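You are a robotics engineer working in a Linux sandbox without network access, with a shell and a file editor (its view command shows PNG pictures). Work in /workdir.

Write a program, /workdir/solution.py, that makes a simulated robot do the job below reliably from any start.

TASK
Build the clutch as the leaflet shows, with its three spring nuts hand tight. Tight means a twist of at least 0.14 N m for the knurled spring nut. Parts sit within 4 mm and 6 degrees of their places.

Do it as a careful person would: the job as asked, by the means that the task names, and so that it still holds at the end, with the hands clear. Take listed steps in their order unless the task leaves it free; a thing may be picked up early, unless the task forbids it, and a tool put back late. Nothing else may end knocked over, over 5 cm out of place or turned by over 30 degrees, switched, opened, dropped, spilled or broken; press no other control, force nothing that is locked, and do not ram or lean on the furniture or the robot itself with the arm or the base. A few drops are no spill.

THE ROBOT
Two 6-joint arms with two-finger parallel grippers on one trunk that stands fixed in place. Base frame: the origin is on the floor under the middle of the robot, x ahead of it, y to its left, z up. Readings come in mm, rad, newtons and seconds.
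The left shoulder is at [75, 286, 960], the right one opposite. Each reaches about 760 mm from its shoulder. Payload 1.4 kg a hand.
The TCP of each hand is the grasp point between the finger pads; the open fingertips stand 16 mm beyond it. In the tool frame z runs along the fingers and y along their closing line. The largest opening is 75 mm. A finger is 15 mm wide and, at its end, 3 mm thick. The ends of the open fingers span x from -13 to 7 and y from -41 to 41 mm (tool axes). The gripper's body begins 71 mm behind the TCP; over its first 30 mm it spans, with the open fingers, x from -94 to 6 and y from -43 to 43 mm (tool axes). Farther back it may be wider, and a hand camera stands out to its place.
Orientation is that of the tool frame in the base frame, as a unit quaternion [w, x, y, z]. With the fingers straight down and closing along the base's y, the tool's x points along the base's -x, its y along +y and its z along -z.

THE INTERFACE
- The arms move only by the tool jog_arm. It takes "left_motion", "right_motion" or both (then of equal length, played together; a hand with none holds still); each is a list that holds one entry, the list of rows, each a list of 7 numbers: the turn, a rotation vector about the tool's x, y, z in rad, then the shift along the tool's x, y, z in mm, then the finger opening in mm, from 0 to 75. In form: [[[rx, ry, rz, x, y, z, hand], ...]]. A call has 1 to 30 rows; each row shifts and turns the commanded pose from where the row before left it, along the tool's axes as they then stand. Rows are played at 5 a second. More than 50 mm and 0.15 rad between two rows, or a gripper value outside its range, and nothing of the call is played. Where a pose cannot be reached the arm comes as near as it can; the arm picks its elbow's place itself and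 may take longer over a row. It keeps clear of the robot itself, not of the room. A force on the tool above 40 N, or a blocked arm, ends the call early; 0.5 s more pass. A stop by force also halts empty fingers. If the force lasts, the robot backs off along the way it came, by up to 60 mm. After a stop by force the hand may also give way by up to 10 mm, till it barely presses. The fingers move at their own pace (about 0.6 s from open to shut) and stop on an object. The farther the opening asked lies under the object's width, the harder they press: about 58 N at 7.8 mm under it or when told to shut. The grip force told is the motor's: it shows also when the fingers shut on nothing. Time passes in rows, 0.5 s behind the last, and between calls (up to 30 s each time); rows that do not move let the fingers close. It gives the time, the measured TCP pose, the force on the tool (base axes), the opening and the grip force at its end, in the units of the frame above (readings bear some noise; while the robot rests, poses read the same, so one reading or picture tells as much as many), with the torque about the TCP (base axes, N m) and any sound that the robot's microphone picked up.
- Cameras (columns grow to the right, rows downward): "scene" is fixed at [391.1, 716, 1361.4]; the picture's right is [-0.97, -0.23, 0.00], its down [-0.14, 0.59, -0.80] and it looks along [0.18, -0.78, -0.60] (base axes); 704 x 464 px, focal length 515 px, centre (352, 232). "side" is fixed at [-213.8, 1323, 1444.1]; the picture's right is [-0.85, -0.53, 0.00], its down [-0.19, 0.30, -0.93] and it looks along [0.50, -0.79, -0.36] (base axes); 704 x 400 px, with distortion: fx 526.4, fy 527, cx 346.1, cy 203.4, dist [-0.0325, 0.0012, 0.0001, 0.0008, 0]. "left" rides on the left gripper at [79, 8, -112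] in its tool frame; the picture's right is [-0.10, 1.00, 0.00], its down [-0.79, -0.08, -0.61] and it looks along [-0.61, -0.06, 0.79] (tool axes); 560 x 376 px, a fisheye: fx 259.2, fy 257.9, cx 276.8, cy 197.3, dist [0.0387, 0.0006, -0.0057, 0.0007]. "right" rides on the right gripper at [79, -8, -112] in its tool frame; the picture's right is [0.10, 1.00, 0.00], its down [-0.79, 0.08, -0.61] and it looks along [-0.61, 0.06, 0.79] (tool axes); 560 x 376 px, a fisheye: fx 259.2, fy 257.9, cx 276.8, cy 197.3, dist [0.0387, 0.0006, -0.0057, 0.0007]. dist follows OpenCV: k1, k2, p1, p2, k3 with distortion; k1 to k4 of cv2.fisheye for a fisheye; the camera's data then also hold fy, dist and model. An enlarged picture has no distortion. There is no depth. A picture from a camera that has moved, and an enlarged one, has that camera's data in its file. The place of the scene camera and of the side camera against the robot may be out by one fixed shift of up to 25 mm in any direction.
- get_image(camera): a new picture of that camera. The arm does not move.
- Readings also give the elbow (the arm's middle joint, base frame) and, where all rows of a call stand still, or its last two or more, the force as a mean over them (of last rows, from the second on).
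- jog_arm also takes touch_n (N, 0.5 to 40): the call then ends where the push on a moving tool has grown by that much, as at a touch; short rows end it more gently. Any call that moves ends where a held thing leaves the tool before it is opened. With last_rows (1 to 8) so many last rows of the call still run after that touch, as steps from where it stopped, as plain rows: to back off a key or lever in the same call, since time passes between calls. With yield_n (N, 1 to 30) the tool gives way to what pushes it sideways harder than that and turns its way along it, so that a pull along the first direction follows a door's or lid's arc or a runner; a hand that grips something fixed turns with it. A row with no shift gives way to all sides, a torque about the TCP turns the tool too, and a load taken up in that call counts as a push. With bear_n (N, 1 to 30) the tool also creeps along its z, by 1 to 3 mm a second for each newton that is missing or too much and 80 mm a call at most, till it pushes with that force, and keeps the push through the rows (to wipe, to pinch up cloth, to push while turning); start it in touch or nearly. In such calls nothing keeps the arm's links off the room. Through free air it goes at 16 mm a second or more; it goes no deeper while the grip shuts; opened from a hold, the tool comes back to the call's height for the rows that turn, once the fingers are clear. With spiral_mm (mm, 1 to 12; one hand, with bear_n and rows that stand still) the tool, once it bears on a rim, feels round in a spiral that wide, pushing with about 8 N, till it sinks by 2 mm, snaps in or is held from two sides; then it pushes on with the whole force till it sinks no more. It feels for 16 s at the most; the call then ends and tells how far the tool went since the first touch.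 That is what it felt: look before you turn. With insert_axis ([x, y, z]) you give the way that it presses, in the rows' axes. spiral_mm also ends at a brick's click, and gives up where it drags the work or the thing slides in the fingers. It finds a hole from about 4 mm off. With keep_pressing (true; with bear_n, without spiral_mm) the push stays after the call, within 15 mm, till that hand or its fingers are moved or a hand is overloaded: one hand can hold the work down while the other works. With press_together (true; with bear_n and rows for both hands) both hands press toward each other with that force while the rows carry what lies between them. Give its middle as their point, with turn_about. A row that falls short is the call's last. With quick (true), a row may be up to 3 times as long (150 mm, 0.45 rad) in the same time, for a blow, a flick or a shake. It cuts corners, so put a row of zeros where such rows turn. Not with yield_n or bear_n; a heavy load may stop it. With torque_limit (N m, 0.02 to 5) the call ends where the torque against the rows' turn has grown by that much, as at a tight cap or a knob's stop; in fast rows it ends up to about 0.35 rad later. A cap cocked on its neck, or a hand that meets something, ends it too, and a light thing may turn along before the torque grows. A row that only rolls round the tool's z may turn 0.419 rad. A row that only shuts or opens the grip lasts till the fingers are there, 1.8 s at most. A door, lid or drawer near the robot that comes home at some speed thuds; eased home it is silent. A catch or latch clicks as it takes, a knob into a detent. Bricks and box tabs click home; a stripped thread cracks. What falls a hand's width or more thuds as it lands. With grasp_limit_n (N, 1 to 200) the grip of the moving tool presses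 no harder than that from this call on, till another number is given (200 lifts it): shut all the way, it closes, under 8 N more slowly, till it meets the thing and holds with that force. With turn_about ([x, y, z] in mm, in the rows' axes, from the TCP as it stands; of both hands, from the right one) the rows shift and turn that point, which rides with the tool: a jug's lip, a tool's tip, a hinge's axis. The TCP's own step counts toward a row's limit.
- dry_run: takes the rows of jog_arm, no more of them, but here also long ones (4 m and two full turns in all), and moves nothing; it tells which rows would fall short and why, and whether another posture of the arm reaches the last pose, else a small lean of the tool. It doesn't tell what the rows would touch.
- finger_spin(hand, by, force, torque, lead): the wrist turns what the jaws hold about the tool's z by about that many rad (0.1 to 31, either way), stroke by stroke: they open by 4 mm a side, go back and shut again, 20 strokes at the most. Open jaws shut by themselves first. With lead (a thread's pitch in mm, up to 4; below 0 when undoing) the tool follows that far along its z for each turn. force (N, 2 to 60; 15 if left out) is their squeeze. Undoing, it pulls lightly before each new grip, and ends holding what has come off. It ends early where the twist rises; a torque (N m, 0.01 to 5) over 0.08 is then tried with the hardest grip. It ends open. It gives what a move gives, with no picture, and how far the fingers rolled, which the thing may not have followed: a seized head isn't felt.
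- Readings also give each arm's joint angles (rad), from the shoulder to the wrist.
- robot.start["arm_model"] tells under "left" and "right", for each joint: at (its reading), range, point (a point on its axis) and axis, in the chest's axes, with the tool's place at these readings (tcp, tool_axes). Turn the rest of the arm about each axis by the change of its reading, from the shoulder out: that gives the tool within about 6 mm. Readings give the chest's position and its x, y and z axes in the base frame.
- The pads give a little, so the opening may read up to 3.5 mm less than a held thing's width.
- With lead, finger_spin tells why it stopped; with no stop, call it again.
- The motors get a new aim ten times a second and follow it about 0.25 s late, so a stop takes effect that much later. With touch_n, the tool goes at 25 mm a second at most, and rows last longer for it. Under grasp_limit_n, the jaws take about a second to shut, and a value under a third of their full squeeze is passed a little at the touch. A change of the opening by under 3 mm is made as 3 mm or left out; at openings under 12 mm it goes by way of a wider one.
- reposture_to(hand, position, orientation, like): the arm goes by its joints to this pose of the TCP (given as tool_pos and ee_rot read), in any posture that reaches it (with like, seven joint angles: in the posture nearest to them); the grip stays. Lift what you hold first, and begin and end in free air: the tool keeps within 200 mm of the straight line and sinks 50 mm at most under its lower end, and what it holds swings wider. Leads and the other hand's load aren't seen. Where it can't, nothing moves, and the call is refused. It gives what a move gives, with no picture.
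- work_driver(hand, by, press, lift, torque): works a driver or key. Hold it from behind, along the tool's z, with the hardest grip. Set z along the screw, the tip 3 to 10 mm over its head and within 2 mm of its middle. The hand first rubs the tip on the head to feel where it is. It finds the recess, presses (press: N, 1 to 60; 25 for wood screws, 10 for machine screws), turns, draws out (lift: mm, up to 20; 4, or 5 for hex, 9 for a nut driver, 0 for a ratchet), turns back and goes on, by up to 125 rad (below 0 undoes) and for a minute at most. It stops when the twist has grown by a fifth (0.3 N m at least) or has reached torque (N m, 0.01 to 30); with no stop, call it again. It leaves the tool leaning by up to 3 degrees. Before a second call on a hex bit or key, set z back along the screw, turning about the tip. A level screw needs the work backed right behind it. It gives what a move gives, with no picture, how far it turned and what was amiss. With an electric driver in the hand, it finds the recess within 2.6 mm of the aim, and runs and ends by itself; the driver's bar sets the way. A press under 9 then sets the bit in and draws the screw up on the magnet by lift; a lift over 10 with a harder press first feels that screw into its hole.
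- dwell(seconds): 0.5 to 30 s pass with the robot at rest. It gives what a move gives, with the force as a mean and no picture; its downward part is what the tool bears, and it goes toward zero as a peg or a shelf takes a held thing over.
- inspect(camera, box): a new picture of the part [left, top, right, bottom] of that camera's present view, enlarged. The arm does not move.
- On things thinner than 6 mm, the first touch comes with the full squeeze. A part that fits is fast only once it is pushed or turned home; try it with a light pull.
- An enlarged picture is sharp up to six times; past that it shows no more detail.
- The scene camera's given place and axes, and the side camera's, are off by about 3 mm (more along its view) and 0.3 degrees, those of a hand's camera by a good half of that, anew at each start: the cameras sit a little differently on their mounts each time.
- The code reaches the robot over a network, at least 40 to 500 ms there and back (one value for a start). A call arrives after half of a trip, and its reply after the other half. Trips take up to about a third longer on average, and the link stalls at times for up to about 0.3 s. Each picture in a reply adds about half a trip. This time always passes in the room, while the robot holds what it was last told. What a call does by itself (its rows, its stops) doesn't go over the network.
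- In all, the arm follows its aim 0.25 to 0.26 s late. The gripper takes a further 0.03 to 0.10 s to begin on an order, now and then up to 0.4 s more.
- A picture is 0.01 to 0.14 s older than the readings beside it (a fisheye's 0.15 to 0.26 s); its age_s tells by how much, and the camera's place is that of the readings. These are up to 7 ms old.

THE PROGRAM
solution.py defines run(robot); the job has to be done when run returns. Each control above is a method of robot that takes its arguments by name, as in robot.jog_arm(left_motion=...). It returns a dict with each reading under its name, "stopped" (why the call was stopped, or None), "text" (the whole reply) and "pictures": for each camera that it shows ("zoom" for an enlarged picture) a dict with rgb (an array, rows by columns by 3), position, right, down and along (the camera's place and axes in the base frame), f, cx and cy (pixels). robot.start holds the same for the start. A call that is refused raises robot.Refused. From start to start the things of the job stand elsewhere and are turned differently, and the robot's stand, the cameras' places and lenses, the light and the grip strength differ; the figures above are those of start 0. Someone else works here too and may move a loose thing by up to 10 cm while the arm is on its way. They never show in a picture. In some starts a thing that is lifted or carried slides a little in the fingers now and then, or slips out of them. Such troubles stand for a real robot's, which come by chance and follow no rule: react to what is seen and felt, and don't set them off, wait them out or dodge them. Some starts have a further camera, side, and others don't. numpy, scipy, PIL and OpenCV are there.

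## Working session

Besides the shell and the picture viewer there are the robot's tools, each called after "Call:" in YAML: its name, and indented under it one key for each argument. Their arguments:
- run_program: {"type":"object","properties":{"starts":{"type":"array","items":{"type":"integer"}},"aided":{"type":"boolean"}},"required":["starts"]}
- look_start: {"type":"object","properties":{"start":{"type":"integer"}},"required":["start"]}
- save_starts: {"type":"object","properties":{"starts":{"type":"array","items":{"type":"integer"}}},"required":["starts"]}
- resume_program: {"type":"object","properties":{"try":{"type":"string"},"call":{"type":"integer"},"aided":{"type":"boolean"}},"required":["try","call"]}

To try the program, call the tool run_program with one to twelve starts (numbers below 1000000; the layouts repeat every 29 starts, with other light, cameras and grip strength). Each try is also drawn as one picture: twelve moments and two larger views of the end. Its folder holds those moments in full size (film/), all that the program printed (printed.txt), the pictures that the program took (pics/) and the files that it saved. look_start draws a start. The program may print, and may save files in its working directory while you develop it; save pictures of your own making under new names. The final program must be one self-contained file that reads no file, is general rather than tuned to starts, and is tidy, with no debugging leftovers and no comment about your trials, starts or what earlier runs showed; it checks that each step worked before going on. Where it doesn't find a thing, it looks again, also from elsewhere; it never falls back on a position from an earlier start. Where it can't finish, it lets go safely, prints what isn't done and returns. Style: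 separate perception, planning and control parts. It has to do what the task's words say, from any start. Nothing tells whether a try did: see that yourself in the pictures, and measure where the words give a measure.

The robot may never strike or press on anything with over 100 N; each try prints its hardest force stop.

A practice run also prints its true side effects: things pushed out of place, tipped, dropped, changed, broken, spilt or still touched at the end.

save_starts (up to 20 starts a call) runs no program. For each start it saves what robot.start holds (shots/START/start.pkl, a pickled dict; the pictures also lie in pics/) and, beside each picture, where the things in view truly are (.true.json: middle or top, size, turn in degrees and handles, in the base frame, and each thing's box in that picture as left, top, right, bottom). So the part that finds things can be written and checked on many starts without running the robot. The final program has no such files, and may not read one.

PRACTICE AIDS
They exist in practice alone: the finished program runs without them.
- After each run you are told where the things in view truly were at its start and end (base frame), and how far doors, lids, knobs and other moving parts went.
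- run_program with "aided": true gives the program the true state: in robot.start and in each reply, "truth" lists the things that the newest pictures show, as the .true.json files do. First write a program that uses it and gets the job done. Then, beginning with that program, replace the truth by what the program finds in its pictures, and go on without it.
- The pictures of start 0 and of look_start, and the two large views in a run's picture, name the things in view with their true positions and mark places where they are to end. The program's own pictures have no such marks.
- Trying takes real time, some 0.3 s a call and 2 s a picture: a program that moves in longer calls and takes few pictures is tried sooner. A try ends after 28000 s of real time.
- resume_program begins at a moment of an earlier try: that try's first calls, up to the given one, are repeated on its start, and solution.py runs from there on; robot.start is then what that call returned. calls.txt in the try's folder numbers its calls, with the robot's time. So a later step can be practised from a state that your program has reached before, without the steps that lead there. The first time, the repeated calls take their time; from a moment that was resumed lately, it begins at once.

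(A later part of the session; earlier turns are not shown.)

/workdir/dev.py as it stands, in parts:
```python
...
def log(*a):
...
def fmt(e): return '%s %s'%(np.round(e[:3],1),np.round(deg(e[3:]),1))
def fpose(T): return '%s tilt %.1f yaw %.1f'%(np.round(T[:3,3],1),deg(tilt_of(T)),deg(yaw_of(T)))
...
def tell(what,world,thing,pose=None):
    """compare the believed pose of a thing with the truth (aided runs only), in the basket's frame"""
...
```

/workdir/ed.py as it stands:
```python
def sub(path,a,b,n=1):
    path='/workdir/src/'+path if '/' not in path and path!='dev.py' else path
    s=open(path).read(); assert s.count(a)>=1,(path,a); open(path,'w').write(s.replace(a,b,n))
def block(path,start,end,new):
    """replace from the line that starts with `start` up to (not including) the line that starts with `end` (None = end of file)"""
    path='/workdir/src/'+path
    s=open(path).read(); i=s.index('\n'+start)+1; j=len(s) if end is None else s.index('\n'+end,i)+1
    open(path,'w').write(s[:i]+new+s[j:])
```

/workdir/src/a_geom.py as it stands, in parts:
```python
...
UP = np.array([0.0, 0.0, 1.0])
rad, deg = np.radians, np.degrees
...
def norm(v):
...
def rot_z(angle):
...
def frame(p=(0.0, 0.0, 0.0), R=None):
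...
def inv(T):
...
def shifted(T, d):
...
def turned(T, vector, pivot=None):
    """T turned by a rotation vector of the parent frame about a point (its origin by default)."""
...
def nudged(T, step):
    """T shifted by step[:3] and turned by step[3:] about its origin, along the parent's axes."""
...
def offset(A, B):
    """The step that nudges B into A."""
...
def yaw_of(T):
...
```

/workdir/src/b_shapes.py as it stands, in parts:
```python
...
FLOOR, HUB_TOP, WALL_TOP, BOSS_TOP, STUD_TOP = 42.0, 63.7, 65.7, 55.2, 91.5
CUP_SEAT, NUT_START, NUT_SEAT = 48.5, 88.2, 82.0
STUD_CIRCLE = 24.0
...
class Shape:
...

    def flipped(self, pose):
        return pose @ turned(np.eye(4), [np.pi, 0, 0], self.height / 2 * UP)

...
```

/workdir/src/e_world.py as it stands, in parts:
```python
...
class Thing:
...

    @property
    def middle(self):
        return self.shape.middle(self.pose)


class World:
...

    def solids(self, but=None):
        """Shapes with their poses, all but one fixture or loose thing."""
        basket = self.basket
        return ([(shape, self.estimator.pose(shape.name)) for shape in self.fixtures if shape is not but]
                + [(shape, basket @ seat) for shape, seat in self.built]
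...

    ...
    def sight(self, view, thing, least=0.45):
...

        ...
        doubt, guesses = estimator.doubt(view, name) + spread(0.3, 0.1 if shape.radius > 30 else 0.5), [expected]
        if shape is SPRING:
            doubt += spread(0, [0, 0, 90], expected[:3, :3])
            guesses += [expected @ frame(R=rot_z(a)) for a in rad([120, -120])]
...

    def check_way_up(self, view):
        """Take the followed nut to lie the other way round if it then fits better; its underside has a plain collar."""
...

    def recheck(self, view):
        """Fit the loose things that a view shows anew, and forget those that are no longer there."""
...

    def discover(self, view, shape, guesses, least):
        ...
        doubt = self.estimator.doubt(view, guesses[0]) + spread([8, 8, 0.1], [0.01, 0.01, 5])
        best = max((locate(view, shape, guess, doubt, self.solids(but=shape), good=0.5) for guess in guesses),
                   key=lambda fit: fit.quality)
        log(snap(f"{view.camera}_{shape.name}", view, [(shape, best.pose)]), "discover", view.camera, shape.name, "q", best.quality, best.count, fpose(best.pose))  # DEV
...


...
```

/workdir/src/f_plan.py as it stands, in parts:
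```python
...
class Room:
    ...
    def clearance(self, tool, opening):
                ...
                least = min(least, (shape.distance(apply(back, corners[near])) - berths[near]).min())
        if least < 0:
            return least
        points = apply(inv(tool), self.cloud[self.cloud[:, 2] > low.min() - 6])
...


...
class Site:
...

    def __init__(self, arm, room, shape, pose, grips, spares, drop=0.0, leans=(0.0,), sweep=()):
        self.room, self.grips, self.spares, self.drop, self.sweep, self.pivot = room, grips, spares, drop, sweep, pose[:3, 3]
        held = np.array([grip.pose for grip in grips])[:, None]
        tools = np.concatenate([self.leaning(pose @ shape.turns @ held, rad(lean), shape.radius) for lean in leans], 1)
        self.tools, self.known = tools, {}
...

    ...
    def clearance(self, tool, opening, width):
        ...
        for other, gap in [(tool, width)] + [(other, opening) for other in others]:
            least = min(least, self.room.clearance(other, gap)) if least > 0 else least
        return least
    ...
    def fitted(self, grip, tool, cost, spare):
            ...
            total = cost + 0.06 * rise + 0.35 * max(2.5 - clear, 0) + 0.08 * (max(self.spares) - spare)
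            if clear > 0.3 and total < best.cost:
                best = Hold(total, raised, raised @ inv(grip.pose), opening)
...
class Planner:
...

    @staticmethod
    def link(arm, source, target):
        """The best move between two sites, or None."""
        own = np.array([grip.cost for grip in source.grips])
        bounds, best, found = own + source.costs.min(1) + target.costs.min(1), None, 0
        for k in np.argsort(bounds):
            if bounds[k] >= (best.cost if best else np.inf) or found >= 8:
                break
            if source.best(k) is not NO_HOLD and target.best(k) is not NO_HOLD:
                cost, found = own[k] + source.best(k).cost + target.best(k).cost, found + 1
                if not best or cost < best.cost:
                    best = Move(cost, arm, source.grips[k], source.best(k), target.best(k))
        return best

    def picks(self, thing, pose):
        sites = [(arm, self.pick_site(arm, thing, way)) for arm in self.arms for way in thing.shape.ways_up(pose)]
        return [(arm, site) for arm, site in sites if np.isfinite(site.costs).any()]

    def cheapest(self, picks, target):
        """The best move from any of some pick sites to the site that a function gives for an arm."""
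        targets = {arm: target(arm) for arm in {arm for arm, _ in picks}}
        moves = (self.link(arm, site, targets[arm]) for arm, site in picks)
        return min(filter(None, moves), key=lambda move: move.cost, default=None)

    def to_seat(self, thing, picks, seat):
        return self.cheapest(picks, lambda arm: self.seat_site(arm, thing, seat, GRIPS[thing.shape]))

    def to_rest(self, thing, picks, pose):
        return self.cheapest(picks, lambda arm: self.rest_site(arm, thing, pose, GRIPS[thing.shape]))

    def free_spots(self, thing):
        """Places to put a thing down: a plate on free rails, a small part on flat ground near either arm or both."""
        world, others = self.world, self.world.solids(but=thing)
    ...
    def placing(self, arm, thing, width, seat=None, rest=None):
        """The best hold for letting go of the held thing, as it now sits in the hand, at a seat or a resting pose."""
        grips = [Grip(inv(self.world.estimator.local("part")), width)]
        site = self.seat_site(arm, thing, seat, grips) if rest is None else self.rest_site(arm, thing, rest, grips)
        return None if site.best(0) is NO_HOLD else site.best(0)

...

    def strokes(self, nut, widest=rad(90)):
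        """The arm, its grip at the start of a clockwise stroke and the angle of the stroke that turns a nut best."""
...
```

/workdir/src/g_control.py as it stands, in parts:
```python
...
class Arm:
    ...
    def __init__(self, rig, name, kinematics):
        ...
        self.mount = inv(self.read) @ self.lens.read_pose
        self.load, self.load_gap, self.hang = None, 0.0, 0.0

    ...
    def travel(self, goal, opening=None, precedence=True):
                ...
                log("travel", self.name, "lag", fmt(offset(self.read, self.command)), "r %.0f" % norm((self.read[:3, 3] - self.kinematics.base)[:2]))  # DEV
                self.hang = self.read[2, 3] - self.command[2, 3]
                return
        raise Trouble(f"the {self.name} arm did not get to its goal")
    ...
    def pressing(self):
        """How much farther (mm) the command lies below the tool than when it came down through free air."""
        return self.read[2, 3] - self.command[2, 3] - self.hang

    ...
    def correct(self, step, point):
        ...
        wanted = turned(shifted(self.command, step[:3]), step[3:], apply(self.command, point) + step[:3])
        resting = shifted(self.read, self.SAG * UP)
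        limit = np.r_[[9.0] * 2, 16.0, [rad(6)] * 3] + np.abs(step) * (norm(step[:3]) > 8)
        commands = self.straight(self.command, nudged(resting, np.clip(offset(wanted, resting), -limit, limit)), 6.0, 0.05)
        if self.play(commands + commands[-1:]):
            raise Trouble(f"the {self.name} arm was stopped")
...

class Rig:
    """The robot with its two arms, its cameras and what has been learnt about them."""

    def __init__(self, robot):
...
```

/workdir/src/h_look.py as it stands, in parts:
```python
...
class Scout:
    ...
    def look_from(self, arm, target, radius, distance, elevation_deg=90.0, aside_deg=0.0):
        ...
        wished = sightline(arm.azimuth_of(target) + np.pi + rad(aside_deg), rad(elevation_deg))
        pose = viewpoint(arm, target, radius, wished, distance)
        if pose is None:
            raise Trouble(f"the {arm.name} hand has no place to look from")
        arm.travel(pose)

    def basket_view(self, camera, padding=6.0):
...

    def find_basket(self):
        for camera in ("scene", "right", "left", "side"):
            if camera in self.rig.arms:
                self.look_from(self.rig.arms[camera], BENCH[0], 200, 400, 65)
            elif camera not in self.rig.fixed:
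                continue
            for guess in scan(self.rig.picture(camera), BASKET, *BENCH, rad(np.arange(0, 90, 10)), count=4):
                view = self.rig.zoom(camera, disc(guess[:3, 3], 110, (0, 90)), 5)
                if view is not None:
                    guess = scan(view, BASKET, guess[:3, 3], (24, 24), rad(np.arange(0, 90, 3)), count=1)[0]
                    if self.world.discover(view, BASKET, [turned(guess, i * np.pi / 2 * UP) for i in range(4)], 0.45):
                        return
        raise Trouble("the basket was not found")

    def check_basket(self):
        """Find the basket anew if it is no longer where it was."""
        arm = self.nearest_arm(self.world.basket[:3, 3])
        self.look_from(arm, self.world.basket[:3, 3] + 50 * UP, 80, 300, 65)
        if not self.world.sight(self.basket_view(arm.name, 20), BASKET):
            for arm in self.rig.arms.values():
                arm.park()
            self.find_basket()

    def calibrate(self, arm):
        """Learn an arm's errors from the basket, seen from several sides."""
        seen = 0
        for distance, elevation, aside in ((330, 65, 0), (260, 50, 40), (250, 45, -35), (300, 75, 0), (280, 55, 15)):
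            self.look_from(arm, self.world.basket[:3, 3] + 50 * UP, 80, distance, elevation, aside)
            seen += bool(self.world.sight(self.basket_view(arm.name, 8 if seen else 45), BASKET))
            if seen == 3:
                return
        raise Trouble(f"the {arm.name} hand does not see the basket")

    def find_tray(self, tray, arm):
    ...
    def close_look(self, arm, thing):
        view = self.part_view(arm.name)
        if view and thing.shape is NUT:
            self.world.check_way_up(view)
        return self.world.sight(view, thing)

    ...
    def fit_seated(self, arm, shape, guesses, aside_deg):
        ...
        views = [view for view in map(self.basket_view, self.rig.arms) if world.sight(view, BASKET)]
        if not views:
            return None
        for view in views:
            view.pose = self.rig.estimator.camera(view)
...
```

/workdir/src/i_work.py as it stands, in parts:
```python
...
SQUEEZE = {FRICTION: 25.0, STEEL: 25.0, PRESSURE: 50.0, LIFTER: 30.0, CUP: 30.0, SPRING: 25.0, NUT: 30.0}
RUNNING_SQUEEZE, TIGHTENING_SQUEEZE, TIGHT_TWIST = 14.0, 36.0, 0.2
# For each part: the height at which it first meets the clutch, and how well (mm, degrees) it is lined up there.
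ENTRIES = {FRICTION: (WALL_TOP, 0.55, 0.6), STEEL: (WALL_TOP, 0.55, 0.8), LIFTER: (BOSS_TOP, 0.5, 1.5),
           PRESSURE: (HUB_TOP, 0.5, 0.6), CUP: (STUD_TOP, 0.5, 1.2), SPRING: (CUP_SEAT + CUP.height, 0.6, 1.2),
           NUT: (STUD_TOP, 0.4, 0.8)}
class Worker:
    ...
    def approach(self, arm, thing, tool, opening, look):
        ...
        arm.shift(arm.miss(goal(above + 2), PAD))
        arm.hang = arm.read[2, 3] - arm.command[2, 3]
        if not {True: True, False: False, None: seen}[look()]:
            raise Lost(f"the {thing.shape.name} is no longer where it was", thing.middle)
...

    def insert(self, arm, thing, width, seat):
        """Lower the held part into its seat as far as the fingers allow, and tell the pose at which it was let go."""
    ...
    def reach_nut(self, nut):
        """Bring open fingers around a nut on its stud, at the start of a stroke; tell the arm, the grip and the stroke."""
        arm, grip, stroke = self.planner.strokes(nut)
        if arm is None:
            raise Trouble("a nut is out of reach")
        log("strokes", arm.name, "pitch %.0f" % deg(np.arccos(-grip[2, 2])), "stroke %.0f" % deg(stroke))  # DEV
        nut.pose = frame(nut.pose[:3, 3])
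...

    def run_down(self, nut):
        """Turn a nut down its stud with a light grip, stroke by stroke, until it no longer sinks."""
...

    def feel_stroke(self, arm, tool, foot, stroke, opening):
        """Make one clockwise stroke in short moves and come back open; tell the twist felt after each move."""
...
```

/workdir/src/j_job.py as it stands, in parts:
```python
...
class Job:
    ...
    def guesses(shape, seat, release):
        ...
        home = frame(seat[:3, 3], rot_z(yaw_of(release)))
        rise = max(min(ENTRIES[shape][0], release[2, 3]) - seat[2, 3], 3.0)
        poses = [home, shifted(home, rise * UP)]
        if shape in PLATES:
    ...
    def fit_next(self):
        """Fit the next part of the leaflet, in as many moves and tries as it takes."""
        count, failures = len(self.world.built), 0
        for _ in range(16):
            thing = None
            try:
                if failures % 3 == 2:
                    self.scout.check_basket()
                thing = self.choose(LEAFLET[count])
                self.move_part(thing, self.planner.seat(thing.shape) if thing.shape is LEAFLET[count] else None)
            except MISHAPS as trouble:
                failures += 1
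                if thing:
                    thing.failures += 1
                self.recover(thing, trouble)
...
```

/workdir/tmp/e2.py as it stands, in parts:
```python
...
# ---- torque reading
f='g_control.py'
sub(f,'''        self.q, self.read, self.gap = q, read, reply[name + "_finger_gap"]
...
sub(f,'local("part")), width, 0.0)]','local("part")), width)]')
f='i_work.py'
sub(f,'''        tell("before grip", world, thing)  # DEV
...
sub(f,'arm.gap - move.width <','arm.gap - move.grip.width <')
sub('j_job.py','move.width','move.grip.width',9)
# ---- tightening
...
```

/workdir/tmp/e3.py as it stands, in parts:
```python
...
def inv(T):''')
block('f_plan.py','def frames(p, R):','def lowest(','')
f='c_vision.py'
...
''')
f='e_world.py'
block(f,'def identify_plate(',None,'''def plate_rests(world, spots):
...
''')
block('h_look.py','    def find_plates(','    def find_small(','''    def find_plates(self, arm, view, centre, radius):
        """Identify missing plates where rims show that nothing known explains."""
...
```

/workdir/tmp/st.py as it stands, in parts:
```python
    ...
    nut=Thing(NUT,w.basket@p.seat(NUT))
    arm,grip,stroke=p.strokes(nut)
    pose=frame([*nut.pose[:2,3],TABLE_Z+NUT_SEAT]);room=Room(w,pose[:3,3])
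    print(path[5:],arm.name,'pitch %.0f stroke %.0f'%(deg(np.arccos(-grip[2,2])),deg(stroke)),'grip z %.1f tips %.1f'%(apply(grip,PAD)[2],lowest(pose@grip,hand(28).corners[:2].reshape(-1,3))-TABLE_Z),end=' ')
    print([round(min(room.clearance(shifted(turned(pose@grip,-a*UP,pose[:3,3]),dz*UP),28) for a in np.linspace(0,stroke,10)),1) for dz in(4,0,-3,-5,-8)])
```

```bash
cd /workdir && for f in runs/02[3-9]_*/log.txt; do grep -n "left the tool\|  gap " $f | while IFS=: read n rest; do m=$(head -$n $f | grep "MOVE" | tail -1 | cut -c1-75); echo "$(echo $f | cut -c6-17) | $m | $(echo $rest | cut -c1-50)"; done; done | grep -v start90 | cut -c1-170 | head -40
```

```text
025_start2/l |  325 c230 MOVE friction plate [ 628.1 -192.5  758.1] tilt 0.0 yaw 0.0 right | 346 c243 !! jog_arm stopped in row 5 (right hand):
025_start2/l |  325 c230 MOVE friction plate [ 628.1 -192.5  758.1] tilt 0.0 yaw 0.0 right | 346 c243 gap 10.60 0.00
026_start116 |   97 c57 MOVE friction plate [644.2 279.1 758. ] tilt 0.0 yaw 0.7 left cost | 128 c74 !! jog_arm stopped in row 12 (left hand): 
026_start116 |   97 c57 MOVE friction plate [644.2 279.1 758. ] tilt 0.0 yaw 0.7 left cost | 128 c74 gap 10.50 0.00
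026_start125 |  141 c92 MOVE friction plate [513.7 452.6 758. ] tilt 0.0 yaw 1.4 left cost | 172 c110 !! jog_arm stopped in row 6 (left hand): 
026_start125 |  141 c92 MOVE friction plate [513.7 452.6 758. ] tilt 0.0 yaw 1.4 left cost | 172 c110 gap 11.40 0.00
026_start125 |  775 c573 MOVE spring cup [ 411.7 -121.7  749. ] tilt 0.0 yaw -0.0 left cos | 803 c592 !! jog_arm heard: thud | stopped in row 6
026_start125 |  775 c573 MOVE spring cup [ 411.7 -121.7  749. ] tilt 0.0 yaw -0.0 left cos | 803 c592 gap 24.00 0.90
026_start141 |  147 c84 MOVE friction plate [666.6 289.6 758. ] tilt 0.0 yaw -0.0 left cos | 166 c96 !! jog_arm stopped in row 8 (left hand): t
026_start141 |  147 c84 MOVE friction plate [666.6 289.6 758. ] tilt 0.0 yaw -0.0 left cos | 166 c96 gap 10.80 0.00
029_start120 | 1104 c950 MOVE spring cup [ 490.7 -283.7  759.3] tilt 83.1 yaw -15.5 right  | 1268 c1100 !! jog_arm stopped in row 9 (right hand
029_start120 | 1104 c950 MOVE spring cup [ 490.7 -283.7  759.3] tilt 83.1 yaw -15.5 right  | 1268 c1100 gap 25.00 0.00
029_start125 | 1937 c1469 MOVE pressure plate [ 520.9 -240.7  758. ] tilt 0.0 yaw 1.6 righ | 2028 c1543 gap 15.00 13.20
029_start125 | 1937 c1469 MOVE pressure plate [ 520.9 -240.7  758. ] tilt 0.0 yaw 1.6 righ | 2030 c1545 gap 15.00 13.20
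029_start125 | 1937 c1469 MOVE pressure plate [ 520.9 -240.7  758. ] tilt 0.0 yaw 1.6 righ | 2036 c1546 gap 15.00 13.20
029_start125 | 1937 c1469 MOVE pressure plate [ 520.9 -240.7  758. ] tilt 0.0 yaw 1.6 righ | 2038 c1549 gap 15.00 13.20
029_start125 | 1937 c1469 MOVE pressure plate [ 520.9 -240.7  758. ] tilt 0.0 yaw 1.6 righ | 2039 c1550 gap 15.00 13.20
029_start125 | 1937 c1469 MOVE pressure plate [ 520.9 -240.7  758. ] tilt 0.0 yaw 1.6 righ | 2040 c1551 gap 15.00 13.20
029_start125 | 1937 c1469 MOVE pressure plate [ 520.9 -240.7  758. ] tilt 0.0 yaw 1.6 righ | 2041 c1552 gap 15.00 13.20
029_start125 | 1937 c1469 MOVE pressure plate [ 520.9 -240.7  758. ] tilt 0.0 yaw 1.6 righ | 2042 c1553 gap 15.00 13.20
029_start125 | 1937 c1469 MOVE pressure plate [ 520.9 -240.7  758. ] tilt 0.0 yaw 1.6 righ | 2043 c1554 gap 15.00 13.20
029_start125 | 1937 c1469 MOVE pressure plate [ 520.9 -240.7  758. ] tilt 0.0 yaw 1.6 righ | 2044 c1555 gap 15.00 13.20
029_start125 | 1937 c1469 MOVE pressure plate [ 520.9 -240.7  758. ] tilt 0.0 yaw 1.6 righ | 2045 c1556 gap 15.00 13.20
029_start125 | 1937 c1469 MOVE pressure plate [ 520.9 -240.7  758. ] tilt 0.0 yaw 1.6 righ | 2046 c1557 gap 15.00 13.20
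029_start125 | 1937 c1469 MOVE pressure plate [ 520.9 -240.7  758. ] tilt 0.0 yaw 1.6 righ | 2047 c1558 gap 15.00 13.20
029_start136 |  155 c90 MOVE steel plate [470.1 390.4 758. ] tilt 0.0 yaw 5.8 left cost 2. | 188 c109 !! jog_arm stopped in row 6 (left hand): 
029_start136 |  155 c90 MOVE steel plate [470.1 390.4 758. ] tilt 0.0 yaw 5.8 left cost 2. | 188 c109 gap 11.80 0.00
029_start136 |  338 c218 MOVE steel plate [619.8 239.9 758. ] tilt 0.0 yaw 5.9 left cost 1 | 357 c230 !! jog_arm stopped in row 4 (left hand): 
029_start136 |  338 c218 MOVE steel plate [619.8 239.9 758. ] tilt 0.0 yaw 5.9 left cost 1 | 357 c230 gap 11.80 0.00
```

```bash
cd /workdir && for f in runs/025_start2 runs/026_start1{16,25,41} runs/029_start136; do grep -n "left the tool" $f/log.txt | while IFS=: read n rest; do echo "== $f"; sed -n "$((n-3)),$((n+6))p" $f/log.txt | grep -v " q 0\|gap \|left the" | cut -c1-130 | grep "placing\|in hand\|search\|travel\|lined\|lower" | head -4; done; done; grep -h "discover scene" runs/025_start2/log.txt runs/026_start1{16,25,41}/log.txt runs/029_start136/log.txt | cut -c40-130
```

```text
== runs/025_start2
 342 c241 in hand [ 3.2  0.4 -2.7] [ 3.7 -0.3  4.6]
 342 c241 placing [-0.  -0.  73.4] tilt 0.0 yaw 45.0 pitch 40 cost 1.42
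 345 c242 travel left lag [-0.2  1.9 -6.8] [0.  0.8 0.5] r 499
 346 c243 search ['friction plate'] [ 578. -179.  740.]
== runs/026_start116
 119 c71 in hand [ 3.2 -1.4 -4.4] [-5.2  0.4 -4.5]
 119 c71 placing [ 0. -0. 73.] tilt 0.0 yaw 135.0 pitch 50 cost 2.09
 123 c72 travel right lag [ 0.3  1.6 -0.4] [ 0.  -0.  -0.2] r 531
 130 c75 search ['friction plate'] [612.  94. 740.]
== runs/026_start125
 165 c108 in hand [ 2.8  0.5 -2.6] [2.7 0.1 4.5]
 165 c108 placing [-0.  -0.  74.1] tilt 0.0 yaw -90.0 pitch 30 cost 2.01
 170 c109 travel right lag [-1.7 -0.2  1.6] [-0.2  0.1 -0.4] r 543
 173 c111 search ['friction plate'] [464. 464. 740.]
== runs/026_start125
 800 c591 in hand [-0.1 -0.1 -0.5] [ 0.2  0.7 -0.1]
 800 c591 placing [ 20.4 -11.4  59.5] tilt 0.0 yaw 10.0 pitch 31 cost 0.71
 810 c596 travel left lag [ 0.4 -1.1  3.2] [-0.3 -0.2  0.2] r 609
 824 c608   lower -0.4,1.2,-35.2/0 0.7,0.3,-32.4/0 0.6,-0.2,-28.1/-1 0.1,-0.4,-25.5/-1 0.0,-0.5,-23.2/-0 0.0,-0.3,-19.2/-1 -1.1,0.
== runs/026_start141
 169 c98 search ['friction plate'] [616. 277. 740.]
 176 c101 travel left lag [-1.1  0.5 -3.4] [-0.1  0.3  0.5] r 457
== runs/029_start136
 182 c107 in hand [-2.6 -1.1  0.7] [1.6 0.  1.9]
 182 c107 placing [ 0.  -0.  75.2] tilt 0.0 yaw -24.0 pitch 35 cost 1.91
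 186 c108 travel right lag [-2.1 -1.8  0.2] [-0.1 -0.  -0.2] r 467
 189 c110 search ['steel plate'] [516. 369. 740.]
== runs/029_start136
 355 c229 in hand [ 0.4 -1.1 -2.6] [-2.   0.  -2.2]
 355 c229 placing [-0.  -0.  75.5] tilt 0.0 yaw 132.0 pitch 35 cost 1.62
 360 c232 search ['steel plate'] [570. 229. 740.]
 365 c234 travel left lag [ 0.1 -0.5  1.8] [-0.4 -0.1  0.2] r 505
 q 0.74 1062 [549.7 -11.4 729.3] tilt 0.4 yaw -74.3
 q 0.73 1002 [598.4 -56.8 740.1] tilt 0.2 yaw -94.9
 q 0.72 1044 [507.6 104.1 749.7] tilt 0.1 yaw 19.2
 q 0.72 1037 [660.6 -49.5 747.7] tilt 0.2 yaw 105.2
 q 0.70 1102 [608.3  61.4 736. ] tilt 0.4 yaw -80.7
```

```bash
cd /workdir && for s in 116 117 125 129 130 133 136 141 144; do echo -n "$s: "; grep "  tighten\|TIGHT" runs/029_start$s/log.txt | python3 -c "
import sys,re,numpy as np
o=[]
for l in sys.stdin:
    if 'TIGHT' in l:o.append('|');continue
    t=[float(x) for x in l.split('[')[1].split(']')[0].split()];o.append('%d'%round(100*np.sort(t)[-2:].mean()))
print(' '.join(o))"; done
```

```text
116: 24 29 | 10 24 16 14 14 18 14 18 23 7 18 18 | 22 15 26 16 23 18 18 21 17 13 14 18 | 11 16 16 17 20 16 17 18 32 20 22 28 |
117: 20 23 | 25 25 | 27 18 17 20 13 21 13 16 18 15 14 16 |
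125: 16 26 26 | 17 29 21 | 20 24 |
129: 11 17 20 15 24 15 22 18 26 24 | 18 29 22 | 16 24 22 |
130: 21 26 | 18 18 23 24 | 18 24 28 |
133: 23 18 27 22 | 16 18 17 14 28 27 | 5 8 16 20 18 16 18 11 15 20 12 21 | 17 12 17 18 15 17 18 18 16 26 20 |
136: 22 32 | 21 33 | 22 28 |
141: 20 26 27 | 20 29 22 | 18 24 33 |
144: 32 34 | 28 30 | 19 27 31 |
```

```bash
cd /workdir && python3 - <<'E'
from ed import *
# rivals
sub('b_shapes.py','''    def flipped(self, pose):''','''    def rivals(self, pose):
        """Poses that cannot be told from this one in a poor view."""
        return [pose @ frame(R=rot_z(self.period * k / 6)) for k in range(1, 6) if self.period]

    def flipped(self, pose):''')
block('e_world.py','    def check_way_up(','    def recheck(','''    def reconsider(self, view):
        """Turn the followed thing's pose about its axis, or a nut's end over end, if it then fits a close view better."""
        thing, shape, solids = self.followed, self.followed.shape, self.solids(but=self.followed)
        doubt = self.estimator.doubt(view, "part") + spread(1.0, [2, 2, 6], self.part[:3, :3])
        own, rivals = locate(view, shape, self.part, doubt, solids), [NUT.flipped(self.part)] if shape is NUT else shape.rivals(self.part)
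        if own.quality < 0.72 and rivals:
            best = max((locate(view, shape, pose, doubt, solids) for pose in rivals), key=lambda fit: fit.quality)
            log("rivals", shape.name, own.quality, best.quality)  # DEV
            if best.quality > max(own.quality + 0.08, 0.55):
                self.unfollow()
                thing.pose = best.pose
                self.follow(thing)

''')
sub('h_look.py','''        if view and thing.shape is NUT:
            self.world.check_way_up(view)
''','''        if view:
            self.world.reconsider(view)
''')
# looking from farther off
sub('h_look.py','''        pose = viewpoint(arm, target, radius, wished, distance)
        if pose is None:
            raise Trouble(f"the {arm.name} hand has no place to look from")
        arm.travel(pose)
''','''        for factor in (1.0, 1.6):
            pose = viewpoint(arm, target, radius, wished, factor * distance)
            if pose is not None:
                return arm.travel(pose)
        raise Trouble(f"the {arm.name} hand has no place to look from")
''')
# anti-windup
sub('g_control.py','''        self.load, self.load_gap, self.hang = None, 0.0, 0.0''','''        self.load, self.load_gap, self.lead = None, 0.0, np.zeros(6)''')
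sub('g_control.py','''                self.hang = self.read[2, 3] - self.command[2, 3]
                return''','''                return self.note_lead()''')
sub('g_control.py','''    @property
    def pressing(self):''','''    def note_lead(self):
        """Note how far the command lies from the tool in free air."""
        self.lead = offset(self.command, self.read)

    @property
    def pressing(self):''')
sub('g_control.py',"return self.read[2, 3] - self.command[2, 3] - self.hang","return self.read[2, 3] - self.command[2, 3] + self.lead[2]")
sub('g_control.py','''        resting = shifted(self.read, self.SAG * UP)
        limit = np.r_[[9.0] * 2, 16.0, [rad(6)] * 3] + np.abs(step) * (norm(step[:3]) > 8)
        commands = self.straight(self.command, nudged(resting, np.clip(offset(wanted, resting), -limit, limit)), 6.0, 0.05)
''','''        limit = np.r_[[9.0] * 2, 14.0, [rad(6)] * 3] + np.abs(step) * (norm(step[:3]) > 8)
        lead = np.clip(offset(wanted, self.read), np.minimum(self.lead, 0) - limit, np.maximum(self.lead, 0) + limit)
        commands = self.straight(self.command, nudged(self.read, lead), 6.0, 0.05)
''')
sub('i_work.py',"        arm.hang = arm.read[2, 3] - arm.command[2, 3]\n","        arm.note_lead()\n")
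sub('g_control.py','''

class Rig:''','''
    def feel_about(self):
        """Circle ever wider while the tool is held up, till it sinks."""
        centre, height = self.command, self.pose[2, 3]
        for radius in (3.0, 5.0, 7.0, 9.0):
            if self.play([shifted(centre, polar(radius, a)) for a in np.arange(13) * np.pi / 6] + [centre] * 2):
                raise Trouble(f"the {self.name} arm was stopped")
            log("  felt about", radius, height - self.pose[2, 3])  # DEV
            if self.pose[2, 3] < height - 1.5:
                return


class Rig:''')
# lenient placing
sub('f_plan.py','''    def __init__(self, arm, room, shape, pose, grips, spares, drop=0.0, leans=(0.0,), sweep=()):
        self.room, self.grips, self.spares, self.drop, self.sweep, self.pivot = room, grips, spares, drop, sweep, pose[:3, 3]
''','''    def __init__(self, arm, room, shape, pose, grips, spares, drop=0.0, leans=(0.0,), sweep=()):
        self.room, self.grips, self.spares, self.drop, self.sweep, self.pivot = room, grips, spares, drop, sweep, pose[:3, 3]
        self.least = 0.3
''')
sub('f_plan.py',"if clear > 0.3 and total < best.cost:","if clear > self.least and total < best.cost:")
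sub('f_plan.py',"least = min(least, self.room.clearance(other, gap)) if least > 0 else least","least = min(least, self.room.clearance(other, gap)) if least > self.least else least")
sub('f_plan.py',"        if least < 0:\n            return least","        if least < -1:\n            return least")
sub('f_plan.py','''        return None if site.best(0) is NO_HOLD else site.best(0)''','''        site.least, site.drop = -0.9, 1.25 * site.drop
        return None if site.best(0) is NO_HOLD else site.best(0)''')
sub('f_plan.py','''        """The best hold for letting go of the held thing, as it now sits in the hand, at a seat or a resting pose."""''','''        """The best hold for letting go of the held thing at a seat or a resting pose.

        As the thing sits in the hand a little off the plan, this may use up the plan's reserves."""''')
block('f_plan.py','    def strokes(',None,'''    def strokes(self, nut, berth, widest=rad(90)):
        """The arm, its grip at the start of a clockwise stroke and the angle of the stroke that turns a nut best."""
        pose = frame([*nut.pose[:2, 3], TABLE_Z + NUT_SEAT])
        room, step, best = Room(self.world, pose[:3, 3], but=nut), rad(5), (-np.inf, None, None, 0.0)
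        for arm, pitch in itertools.product(self.arms, range(5, 71, 5)):
            azimuths = deg(arm.azimuth_of(pose[:3, 3])) + np.arange(70, -71, -5)
            grips = np.array([grip.pose for grip in axis_grips(10.5, (1.5, 10.0), 18.3, [pitch], azimuths)])
            costs, run = strain(arm, pose @ grips), []
            for i in range(len(grips)):
                free = costs[i] < 1.1 and room.clearance(pose @ grips[i], NUT_OPENING) > berth
                run = (run + [i])[-int(widest / step) - 1:] if free else []
                worth = step * len(run) - 0.5 * costs[run].max(initial=0.0)
                if len(run) > 4 + berth and worth > best[0]:
                    best = worth, arm, grips[run[0]], step * (len(run) - 1)
        return best[1] and best[1:]
''')
sub('i_work.py','''        arm, grip, stroke = self.planner.strokes(nut)
        if arm is None:
            raise Trouble("a nut is out of reach")
''','''        plan = self.planner.strokes(nut, 4.0) or self.planner.strokes(nut, 2.0) or self.planner.strokes(nut, 0.5)
        if plan is None:
            raise Trouble("a nut is out of reach")
        arm, grip, stroke = plan
''')
# insertion
block('i_work.py','    def insert(','    @staticmethod','''    def enter(self, arm, hold, entry, goal):
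        """Line the held part up over an opening at some height, and lower it to a pose in the basket's frame."""
        world, depth = self.world, goal[2, 3]
        hover = shifted(goal, max(entry + 4.5 - depth, 0.0) * UP)
        allowed = max(entry - 1.5 - depth, 2.0) if world.followed.shape is not CUP else 4.5
        for _ in range(4):
            self.line_up(arm, hold, hover, (arm.other.name,))
            left = arm.lower(*self.aim(hold, world.basket @ goal), patience=2)
            if left > allowed:
                log("BLOCKED", left)  # DEV
                arm.feel_about()
                left = arm.lower(*self.aim(hold, world.basket @ goal), patience=2)
            tell("lowered", world, world.followed)  # DEV
            if left < allowed:
                return
            log("STILL BLOCKED", left)  # DEV
            arm.shift((hover[2, 3] - depth - left + arm.pressing + 4) * UP, 3.0)
            self.estimator.loosen("part", world.slip(0.7, 2.0))
        raise Trouble(f"the {world.followed.shape.name} does not go in")

    def insert(self, arm, thing, width, seat):
        """Lower the held part into its seat as far as the fingers allow, and tell the pose at which it was let go."""
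        world, shape = self.world, thing.shape
        hold = self.planner.placing(arm, thing, width, seat=seat)
        if hold is None:
            raise Trouble(f"the {shape.name} cannot be seated as it sits in the hand")
        release, entry = inv(world.basket) @ hold.part, ENTRIES[shape][0]
        log("placing", fpose(release), "pitch %.0f" % deg(np.arccos(-hold.tool[2, 2])), "cost", hold.cost)  # DEV

        def at(height):
            return frame([*release[:2, 3], height], release[:3, :3])
        high = self.aim(hold, world.basket @ at(STUD_TOP + 10))[0]
        self.scout.post_witness(arm, [shifted(high, 60 * UP), hold.tool])
        arm.travel(high)
        if not self.scout.watch(arm, (arm.other.name,)):
            raise Trouble(f"the {shape.name} is not seen over the basket")
        hover = at(max(entry + 5.0, release[2, 3]))
        if shape is CUP:
            self.enter(arm, hold, STUD_TOP, hover)
        elif shape is not NUT:
            arm.settle(*self.aim(hold, world.basket @ at(STUD_TOP + 8)), 1.0, 4.0, 1.2)
            if arm.lower(*self.aim(hold, world.basket @ shifted(hover, UP)), 7.0, patience=2) > 4:
                raise Trouble(f"the {shape.name} has met something")
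        self.enter(arm, hold, entry, shifted(release, -UP * (shape is NUT)))
        if shape is NUT:
            arm.play(self.turn_commands(arm, world.part[:3, 3], rad(-40), rad(5)))
        else:
            world.sight(self.scout.part_view(arm.name), thing)
        release = inv(world.basket) @ world.part
        log("release", fpose(release))  # DEV
        self.let_go(arm, hold.opening)
        return release

''')
sub('i_work.py',"CUP: (STUD_TOP, 0.5, 1.2)","CUP: (PRESSURE_TOP, 0.5, 1.2)")
sub('i_work.py',"# For each part: the height at which it first meets the clutch, and how well (mm, degrees) it is lined up there.","# For each part: the height of the opening that it goes into, and how well (mm, degrees) it is lined up there.")
sub('b_shapes.py',"CUP_SEAT, NUT_START, NUT_SEAT = 48.5, 88.2, 82.0","PRESSURE_TOP, CUP_SEAT, NUT_START, NUT_SEAT = 68.85, 48.5, 88.2, 82.0")
sub('j_job.py','''        rise = max(min(ENTRIES[shape][0], release[2, 3]) - seat[2, 3], 3.0)
''','''        rise = ENTRIES[shape][0] - seat[2, 3]
''')
sub('j_job.py','''        if shape is SPRING:
            poses +=''','''        if shape is CUP:
            poses += [turned(shifted(home, (rise - 2.0) * UP), rad(15) * heading(a)) for a in np.arange(6) * np.pi / 3]
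            poses += [frame(release[:3, 3])]
        if shape is SPRING:
            poses +=''')
# nuts
block('i_work.py','    def run_down(','    def feel_stroke(','''    @staticmethod
    def way_back(commands, sinking=0.0):
        """The commands of a stroke backward, in an arch over the neighbours, to end lower by what the nut has sunk."""
        shares = np.linspace(0, 1, len(commands))[1:]
        return [shifted(pose, (4.0 * np.sin(np.pi * s) - sinking * s) * UP) for pose, s in zip(commands[-2::-1], shares)]

    @staticmethod
    def check_stroke(arm, tool, stopped):
        miss = arm.miss(tool, PAD)
        log("  stroke", fmt(miss))  # DEV
        if stopped or norm(miss[:2]) > 5.0 or norm(miss[3:]) > rad(3.0):
            raise Trouble("the hand has caught on something while turning a nut")

    def run_down(self, nut):
        """Turn a nut down its stud with a light grip, stroke by stroke, until it no longer sinks."""
        arm, grip, stroke = self.reach_nut(nut)
        foot, start = self.world.part[:3, 3], self.world.part[2, 3]
        turned_by = 0.0
        while turned_by < 2 * np.pi * (start - TABLE_Z - NUT_SEAT + 0.3):
            there = [arm.command] + self.turn_commands(arm, foot, -stroke, 0.135)
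            back = self.way_back(there, stroke / (2 * np.pi))
            openings = [0.0] * (len(there) + 1) + [NUT_OPENING] * (len(back) + 2)
            stopped = arm.play(there + there[-1:] * 2 + back + back[-1:], openings, grasp_limit_n=RUNNING_SQUEEZE)
            turned_by += stroke - rad(3)
            foot[2] = max(start - turned_by / (2 * np.pi), TABLE_Z + NUT_SEAT)
            self.check_stroke(arm, frame(foot) @ grip, stopped)
            arm.settle(frame(foot) @ grip, PAD, 1.5, 2.0, 2.5, tries=3)
        self.world.followed.pose = frame(foot)
        tell("run down", self.world, nut)  # DEV
        return arm, frame(foot) @ grip, stroke

''')
block('i_work.py','    def feel_stroke(',None,'''    def feel_stroke(self, arm, tool, foot, stroke, squeeze=None):
        """Make one clockwise stroke in short moves, idle or with a squeeze; tell the twist felt after each move."""
        arm.settle(tool, PAD, 1.0, 1.5, 2.5, tries=4)
        start, there, twists = arm.command, self.turn_commands(arm, foot, -stroke, rad(3)), []
        if squeeze:
            arm.set_opening(0.0, grasp_limit_n=squeeze)
        for chunk in np.array_split(there, 5):
            if arm.play(list(chunk)):
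                raise Trouble("a stroke on a nut was cut short")
            twists.append(arm.twist_about(foot))
            log("    felt", "%.1f" % deg(offset(arm.pose, tool)[5]), arm.gap, arm.torque, arm.force)  # DEV
        if squeeze and arm.gap < 12:
            raise Trouble("the fingers have missed a nut")
        arm.set_opening(NUT_OPENING)
        self.check_stroke(arm, tool, arm.play(self.way_back([start] + there[1::2]) + [start]))
        return np.array(twists)

    def tighten(self, arm, tool, foot, stroke):
        """Turn with a firm grip until the twist, beyond that of an idle stroke, is high in two strokes out of three."""
        stroke, high = min(stroke, rad(60)), []
        idle = self.feel_stroke(arm, tool, foot, stroke)
        while len(high) < 12 and sum(high[-3:]) < 2:
            squeeze = min(TIGHTENING_SQUEEZE + 5.0 * max(high.count(False) - 1, 0), HARDEST_SQUEEZE)
            twists = self.feel_stroke(arm, tool, foot, stroke, squeeze) - idle
            log("  tighten", twists, "idle", idle, squeeze)  # DEV
            high.append(bool(np.sort(twists)[-2:].mean() > TIGHT_TWIST))
        return sum(high[-3:]) == 2
''')
sub('i_work.py',"RUNNING_SQUEEZE, TIGHTENING_SQUEEZE, TIGHT_TWIST = 14.0, 36.0, 0.2","RUNNING_SQUEEZE, TIGHTENING_SQUEEZE, HARDEST_SQUEEZE, TIGHT_TWIST = 14.0, 38.0, 55.0, 0.2")
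# a moved basket
sub('e_world.py','''    def solids(self, but=None):
        """Shapes with their poses, all but one fixture or loose thing."""
        basket = self.basket
''','''    def solids(self, but=None, basket=None):
        """Shapes with their poses, all but one fixture or loose thing."""
        basket = self.basket if basket is None else basket
''')
sub('e_world.py','''        best = max((locate(view, shape, guess, doubt, self.solids(but=shape), good=0.5) for guess in guesses),
                   key=lambda fit: fit.quality)''','''        best = max((locate(view, shape, guess, doubt, self.solids(shape, guess if shape is BASKET else None), good=0.5)
                    for guess in guesses), key=lambda fit: fit.quality)''')
block('h_look.py','    def find_basket(','    def calibrate(','''    def find_basket(self):
        for camera in ("scene", "right", "left", "side"):
            if camera in self.rig.arms:
                self.look_from(self.rig.arms[camera], BENCH[0], 200, 400, 65)
            elif camera not in self.rig.fixed:
                continue
            for guess in scan(self.rig.picture(camera), BASKET, *BENCH, rad(np.arange(0, 90, 10)), count=4):
                if self.find_basket_near(camera, guess[:3, 3], 24):
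                    return
        raise Trouble("the basket was not found")

    def find_basket_near(self, camera, centre, reach):
        """The basket's stand is square: its studs tell how it is turned, or else how it stood before."""
        world, view = self.world, self.rig.zoom(camera, disc(centre, 86 + reach, (0, 90)), 5)
        if view is None:
            return False
        guess = scan(view, BASKET, centre, (reach, reach), rad(np.arange(0, 90, 3)), count=1)[0]
        guesses = [turned(guess, i * np.pi / 2 * UP) for i in range(4)]
        if any(shape is PRESSURE for shape, _ in world.built):
            guesses = [min(guesses, key=lambda pose: abs(wrap(yaw_of(pose) - yaw_of(world.basket))))]
        return world.discover(view, BASKET, guesses, 0.45)

    def check_basket(self):
        """Find the basket anew if it is no longer where it was."""
        centre = self.world.basket[:3, 3] * [1, 1, 0] + TABLE_Z * UP
        arm = self.nearest_arm(centre)
        self.look_from(arm, centre + 50 * UP, 110, 300, 65)
        if not self.world.sight(self.basket_view(arm.name, 20), BASKET) and not self.find_basket_near(arm.name, centre, 60):
            for arm in self.rig.arms.values():
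                arm.park()
            self.find_basket()

''')
sub('h_look.py','''        if not views:
            return None
''','''        if not views:
            return self.check_basket()
''')
sub('j_job.py','''        count, failures = len(self.world.built), 0
        for _ in range(16):
            thing = None
            try:
                if failures % 3 == 2:
                    self.scout.check_basket()
                thing = self.choose(LEAFLET[count])
                self.move_part(thing, self.planner.seat(thing.shape) if thing.shape is LEAFLET[count] else None)
            except MISHAPS as trouble:
                failures += 1
                if thing:
''','''        count, troubled = len(self.world.built), False
        for _ in range(16):
            thing = None
            try:
                if troubled:
                    self.scout.check_basket()
                thing, troubled = self.choose(LEAFLET[count]), False
                self.move_part(thing, self.planner.seat(thing.shape) if thing.shape is LEAFLET[count] else None)
            except MISHAPS as trouble:
                troubled = True
                if thing:
''')
E
python3 chk.py | grep -v ' top '; sed -i 's/arm,grip,stroke=p.strokes(nut)/arm,grip,stroke=p.strokes(nut,4) or p.strokes(nut,2);[setattr(a,"lead",np.zeros(6)) for a in p.arms]/; s/print(\[round(min/print([round(float(min/; s/linspace(0,stroke,10)),1)/linspace(0,stroke,10))),1)/' tmp/st.py; python3 tmp/st.py runs/029_start117/cp/1[345].pkl runs/029_start1{25,30,33,41,44,29,36}/cp/1[45].pkl | cut -c1-120
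```

```text
029_start117/cp/13.pkl right pitch 50 stroke 90 grip z 9.5 tips 84.5 [6.0, 4.5, 2.6, 2.3, 1.1]
029_start117/cp/14.pkl left pitch 60 stroke 55 grip z 9.6 tips 84.7 [5.6, 4.1, 1.5, -0.3, -2.9]
029_start117/cp/15.pkl right pitch 50 stroke 90 grip z 9.5 tips 84.5 [6.0, 4.1, 2.2, 1.2, -0.0]
029_start125/cp/14.pkl left pitch 10 stroke 90 grip z 9.4 tips 86.1 [6.0, 5.1, 2.8, 1.2, 0.7]
029_start125/cp/15.pkl left pitch 20 stroke 90 grip z 9.4 tips 85.3 [6.0, 4.7, 3.2, 3.1, 2.0]
029_start130/cp/14.pkl left pitch 25 stroke 90 grip z 9.4 tips 85.1 [6.0, 4.2, 1.8, 0.3, -0.4]
029_start130/cp/15.pkl left pitch 15 stroke 90 grip z 9.4 tips 85.7 [6.0, 5.5, 5.4, 3.7, 3.4]
029_start133/cp/14.pkl left pitch 70 stroke 90 grip z 9.7 tips 85.2 [6.0, 4.2, 2.0, 0.5, 0.4]
029_start133/cp/15.pkl right pitch 65 stroke 90 grip z 9.6 tips 84.9 [6.0, 4.0, 1.7, 0.6, 0.4]
029_start141/cp/14.pkl right pitch 50 stroke 40 grip z 9.5 tips 84.5 [6.0, 4.3, 2.0, 1.2, -0.5]
029_start141/cp/15.pkl left pitch 70 stroke 45 grip z 9.7 tips 85.2 [5.6, 4.3, 1.9, 0.3, -0.7]
029_start144/cp/14.pkl left pitch 30 stroke 90 grip z 9.4 tips 84.8 [6.0, 5.1, 4.5, 2.7, 1.1]
029_start144/cp/15.pkl right pitch 25 stroke 90 grip z 9.4 tips 85.1 [6.0, 4.9, 2.3, 1.7, -0.4]
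029_start129/cp/14.pkl right pitch 30 stroke 90 grip z 9.4 tips 84.8 [6.0, 5.0, 5.0, 4.4, 2.2]
029_start129/cp/15.pkl right pitch 50 stroke 70 grip z 9.5 tips 84.5 [6.0, 4.1, 1.8, 1.2, -0.4]
029_start136/cp/14.pkl left pitch 40 stroke 90 grip z 9.4 tips 84.6 [6.0, 4.8, 3.8, 2.3, 1.4]
029_start136/cp/15.pkl right pitch 70 stroke 90 grip z 9.7 tips 85.2 [6.0, 4.2, 1.9, 0.4, 0.3]
```

```bash
cd /workdir && python3 - <<'E'
from ed import *
sub('i_work.py',"self.way_back([start] + there[1::2])","self.way_back([start] + there[::-2][::-1])")
E
for s in 906 907; do echo == $s; grep -n "TROUBLE\|MOVE\|identify_plate\|GAVE\|TRUTH seated" runs/029_start$s/log.txt | sed -n '8,$p' | cut -c1-135 | awk '!/identify_plate/ || $5>0.42' | head -36; done; ls runs/029_start906 runs/029_start906/film
```

```text
== 906
38:  65 c32 #20 identify_plate 0.21 pressure plate [ 513.1 -420.6  745.6] tilt 6.4 yaw 91.5
40:  65 c33 #21 identify_plate 0.20 pressure plate [ 446.5 -235.6  755.8] tilt 6.9 yaw 43.4
42:  65 c34 #22 identify_plate 0.21 pressure plate [ 499.5 -396.4  751.7] tilt 4.4 yaw 29.8
58:  92 c48 #35 identify_plate 0.00 None None
60:  92 c49 #36 identify_plate 0.31 steel plate [579.3 -77.5 809.9] tilt 6.2 yaw 9.2
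62:  92 c50 #37 identify_plate 0.23 pressure plate [ 453.3 -358.3  774. ] tilt 24.1 yaw 66.9
68: 106 c54 #40 identify_plate 0.00 None None
73: 114 c57 #42 identify_plate 0.29 pressure plate [ 623.8 -417.7  767.1] tilt 13.0 yaw 10.8
75: 114 c58 #43 identify_plate 0.79 pressure plate [ 631.8 -441.9  754.1] tilt 14.1 yaw 71.5
77: 114 c59 #44 identify_plate 0.17 steel plate [ 515.1 -541.4  738.7] tilt 6.4 yaw 8.3
79: 114 c60 #45 identify_plate 0.00 None None
86: 124 c64 #48 identify_plate 0.31 steel plate [590.2 -95.3 804.9] tilt 59.1 yaw 3.5
88: 124 c65 #49 identify_plate 0.28 steel plate [590.6 -96.  803.1] tilt 61.4 yaw 6.7
90: 124 c66 #50 identify_plate 0.29 steel plate [594.1 -78.  818.8] tilt 37.6 yaw 8.7
95: 133 c70 #52 identify_plate 0.00 None None
97: 133 c71 #53 identify_plate 0.00 None None
99: 133 c72 #54 identify_plate 0.26 steel plate [ 477.1 -221.9  769.1] tilt 15.2 yaw 9.8
107: 150 c79 #59 identify_plate 0.75 steel plate [609.  123.5 759.1] tilt 0.3 yaw 4.5
114: 155 c83 MOVE friction plate [612.9 273.9 758. ] tilt 0.0 yaw -1.4 left cost 3.49 pitch 50 rest False
128: 178 c96 TROUBLE (harness drop)
143: 197 c109   TRUTH seated (array([  27. , -183. ,  -23.5]), 'tilt', 0, 'believed 0', 'z', [758.0, 761.0], 'yaw', -90.0)
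144: 197 c109 TROUBLE the friction plate is not in its seat 
150: 207 c114 #80 identify_plate 0.21 friction plate [619.9   7.3 800. ] tilt 53.1 yaw -4.4
156: 214 c118 #82 identify_plate 0.22 friction plate [619.8   6.2 802.4] tilt 53.5 yaw -2.6
163: 231 c123 #85 identify_plate 0.14 friction plate [608.  272.8 756.2] tilt 7.7 yaw 12.3
165: 231 c124 #86 identify_plate 0.81 friction plate [623.2 218.3 759.9] tilt 1.6 yaw 8.1
169: 237 c127 MOVE friction plate [623.3 218.2 758. ] tilt 0.0 yaw 8.3 left cost 2.59 pitch 45 rest False
208: 297 c172   TRUTH seated (array([1. , 0. , 0.5]), 'tilt', 0, 'believed 0', 'z', [782.0, 785.0], 'yaw', -80.0)
213: 303 c175 MOVE steel plate [462.5 277.4 758. ] tilt 0.0 yaw 4.5 left cost 2.33 pitch 50 rest False
227: 326 c189 TROUBLE (harness drop)
234: 337 c196   TRUTH seated (array([ 14., 179., -27.]), 'tilt', 0, 'believed 0', 'z', [758.0, 760.0], 'yaw', -92.0)
240: 344 c200 MOVE friction plate [458.3 127.9 758. ] tilt 0.0 yaw -1.4 right cost 2.77 pitch 45 rest False
254: 370 c213 TROUBLE (harness drop)
268: 388 c226   TRUTH seated (array([ 1. ,  0. , -4.5]), 'tilt', 0, 'believed 0', 'z', [782.0, 785.0], 'yaw', -80.0)
269: 388 c226 TROUBLE the friction plate has not gone home 
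276: 392 c233 TROUBLE the friction plate cannot be gripped 
== 907
36:  62 c32 #19 identify_plate 0.84 friction plate [ 607.6 -197.8  759.9] tilt 0.2 yaw -1.1
38:  62 c33 #20 identify_plate 0.29 pressure plate [ 427.2 -345.5  760. ] tilt 15.4 yaw 67.6
40:  62 c34 #21 identify_plate 0.32 pressure plate [ 392.  -354.2  744.9] tilt 4.3 yaw 90.9
42:  62 c35 #22 identify_plate 0.29 pressure plate [ 391.4 -353.8  750.1] tilt 3.3 yaw 96.9
57:  83 c48 #34 identify_plate 0.00 None None
59:  83 c49 #35 identify_plate 0.00 None None
61:  83 c50 #36 identify_plate 0.00 None None
67:  95 c54 #39 identify_plate 0.00 None None
69:  95 c55 #40 identify_plate 0.00 None None
71:  95 c56 #41 identify_plate 0.00 None None
77: 107 c61 #45 identify_plate 0.21 pressure plate [ 613.2 -360.5  755.4] tilt 5.0 yaw 87.5
79: 107 c62 #46 identify_plate 0.78 pressure plate [ 606.6 -395.6  755.6] tilt 14.2 yaw 78.0
85: 116 c65 MOVE friction plate [622.3 349.2 758. ] tilt 0.0 yaw -0.1 left cost 3.27 pitch 35 rest False
99: 152 c86 TROUBLE (harness drop)
114: 170 c99   TRUTH seated (array([ 48. , 176. , -21.5]), 'tilt', 0, 'believed 0', 'z', [760.0, 763.0], 'yaw', -124.0)
115: 170 c99 TROUBLE the friction plate is not in its seat 
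121: 178 c104 #66 identify_plate 0.00 None None
123: 178 c105 #67 identify_plate 0.00 None None
125: 178 c106 #68 identify_plate 0.00 None None
130: 184 c110 #70 identify_plate 0.00 None None
132: 184 c111 #71 identify_plate 0.00 None None
134: 184 c112 #72 identify_plate 0.00 None None
148: 207 c122 #78 identify_plate 0.21 friction plate [631.9 361.6 759. ] tilt 5.0 yaw 32.5
150: 207 c123 #79 identify_plate 0.84 friction plate [629.1 174.5 761.3] tilt 0.2 yaw 11.0
160: 221 c132 MOVE friction plate [629.7 174.4 758. ] tilt 0.0 yaw 11.0 left cost 3.81 pitch 35 rest False
195: 265 c170   TRUTH seated (array([ 1. , -1. ,  0.5]), 'tilt', 0, 'believed 0', 'z', [782.0, 785.0], 'yaw', -157.0)
200: 270 c173 MOVE steel plate [472.7 348.8 758. ] tilt 0.0 yaw 6.0 left cost 2.06 pitch 35 rest False
213: 293 c187 TROUBLE (harness drop)
219: 303 c194   TRUTH seated (array([ 3., 85., -8.]), 'tilt', 42, 'believed 0', 'z', [736.0, 820.0], 'yaw', -174.0)
227: 309 c200 MOVE friction plate [472.6 198.5 758. ] tilt 0.0 yaw 0.0 left cost 2.81 pitch 35 rest False
273: 373 c251   TRUTH seated (array([ 1. , -1. , -4.5]), 'tilt', 0, 'believed 0', 'z', [782.0, 785.0], 'yaw', -157.0)
274: 373 c251 TROUBLE the friction plate is not in its seat 
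280: 381 c256 #146 identify_plate 0.00 None None
282: 381 c257 #147 identify_plate 0.00 None None
284: 381 c258 #148 identify_plate 0.00 None None
290: 388 c263 #151 identify_plate 0.00 None None
runs/029_start906:
calls.txt
cp
dbg
film
film.png
log.txt
pics
printed.txt
solution.py
views

runs/029_start906/film:
00_0s.png
01_18s.png
02_49s.png
03_88s.png
04_115s.png
05_145s.png
06_184s.png
07_225s.png
08_281s.png
09_339s.png
10_413s.png
11_488s.png
```

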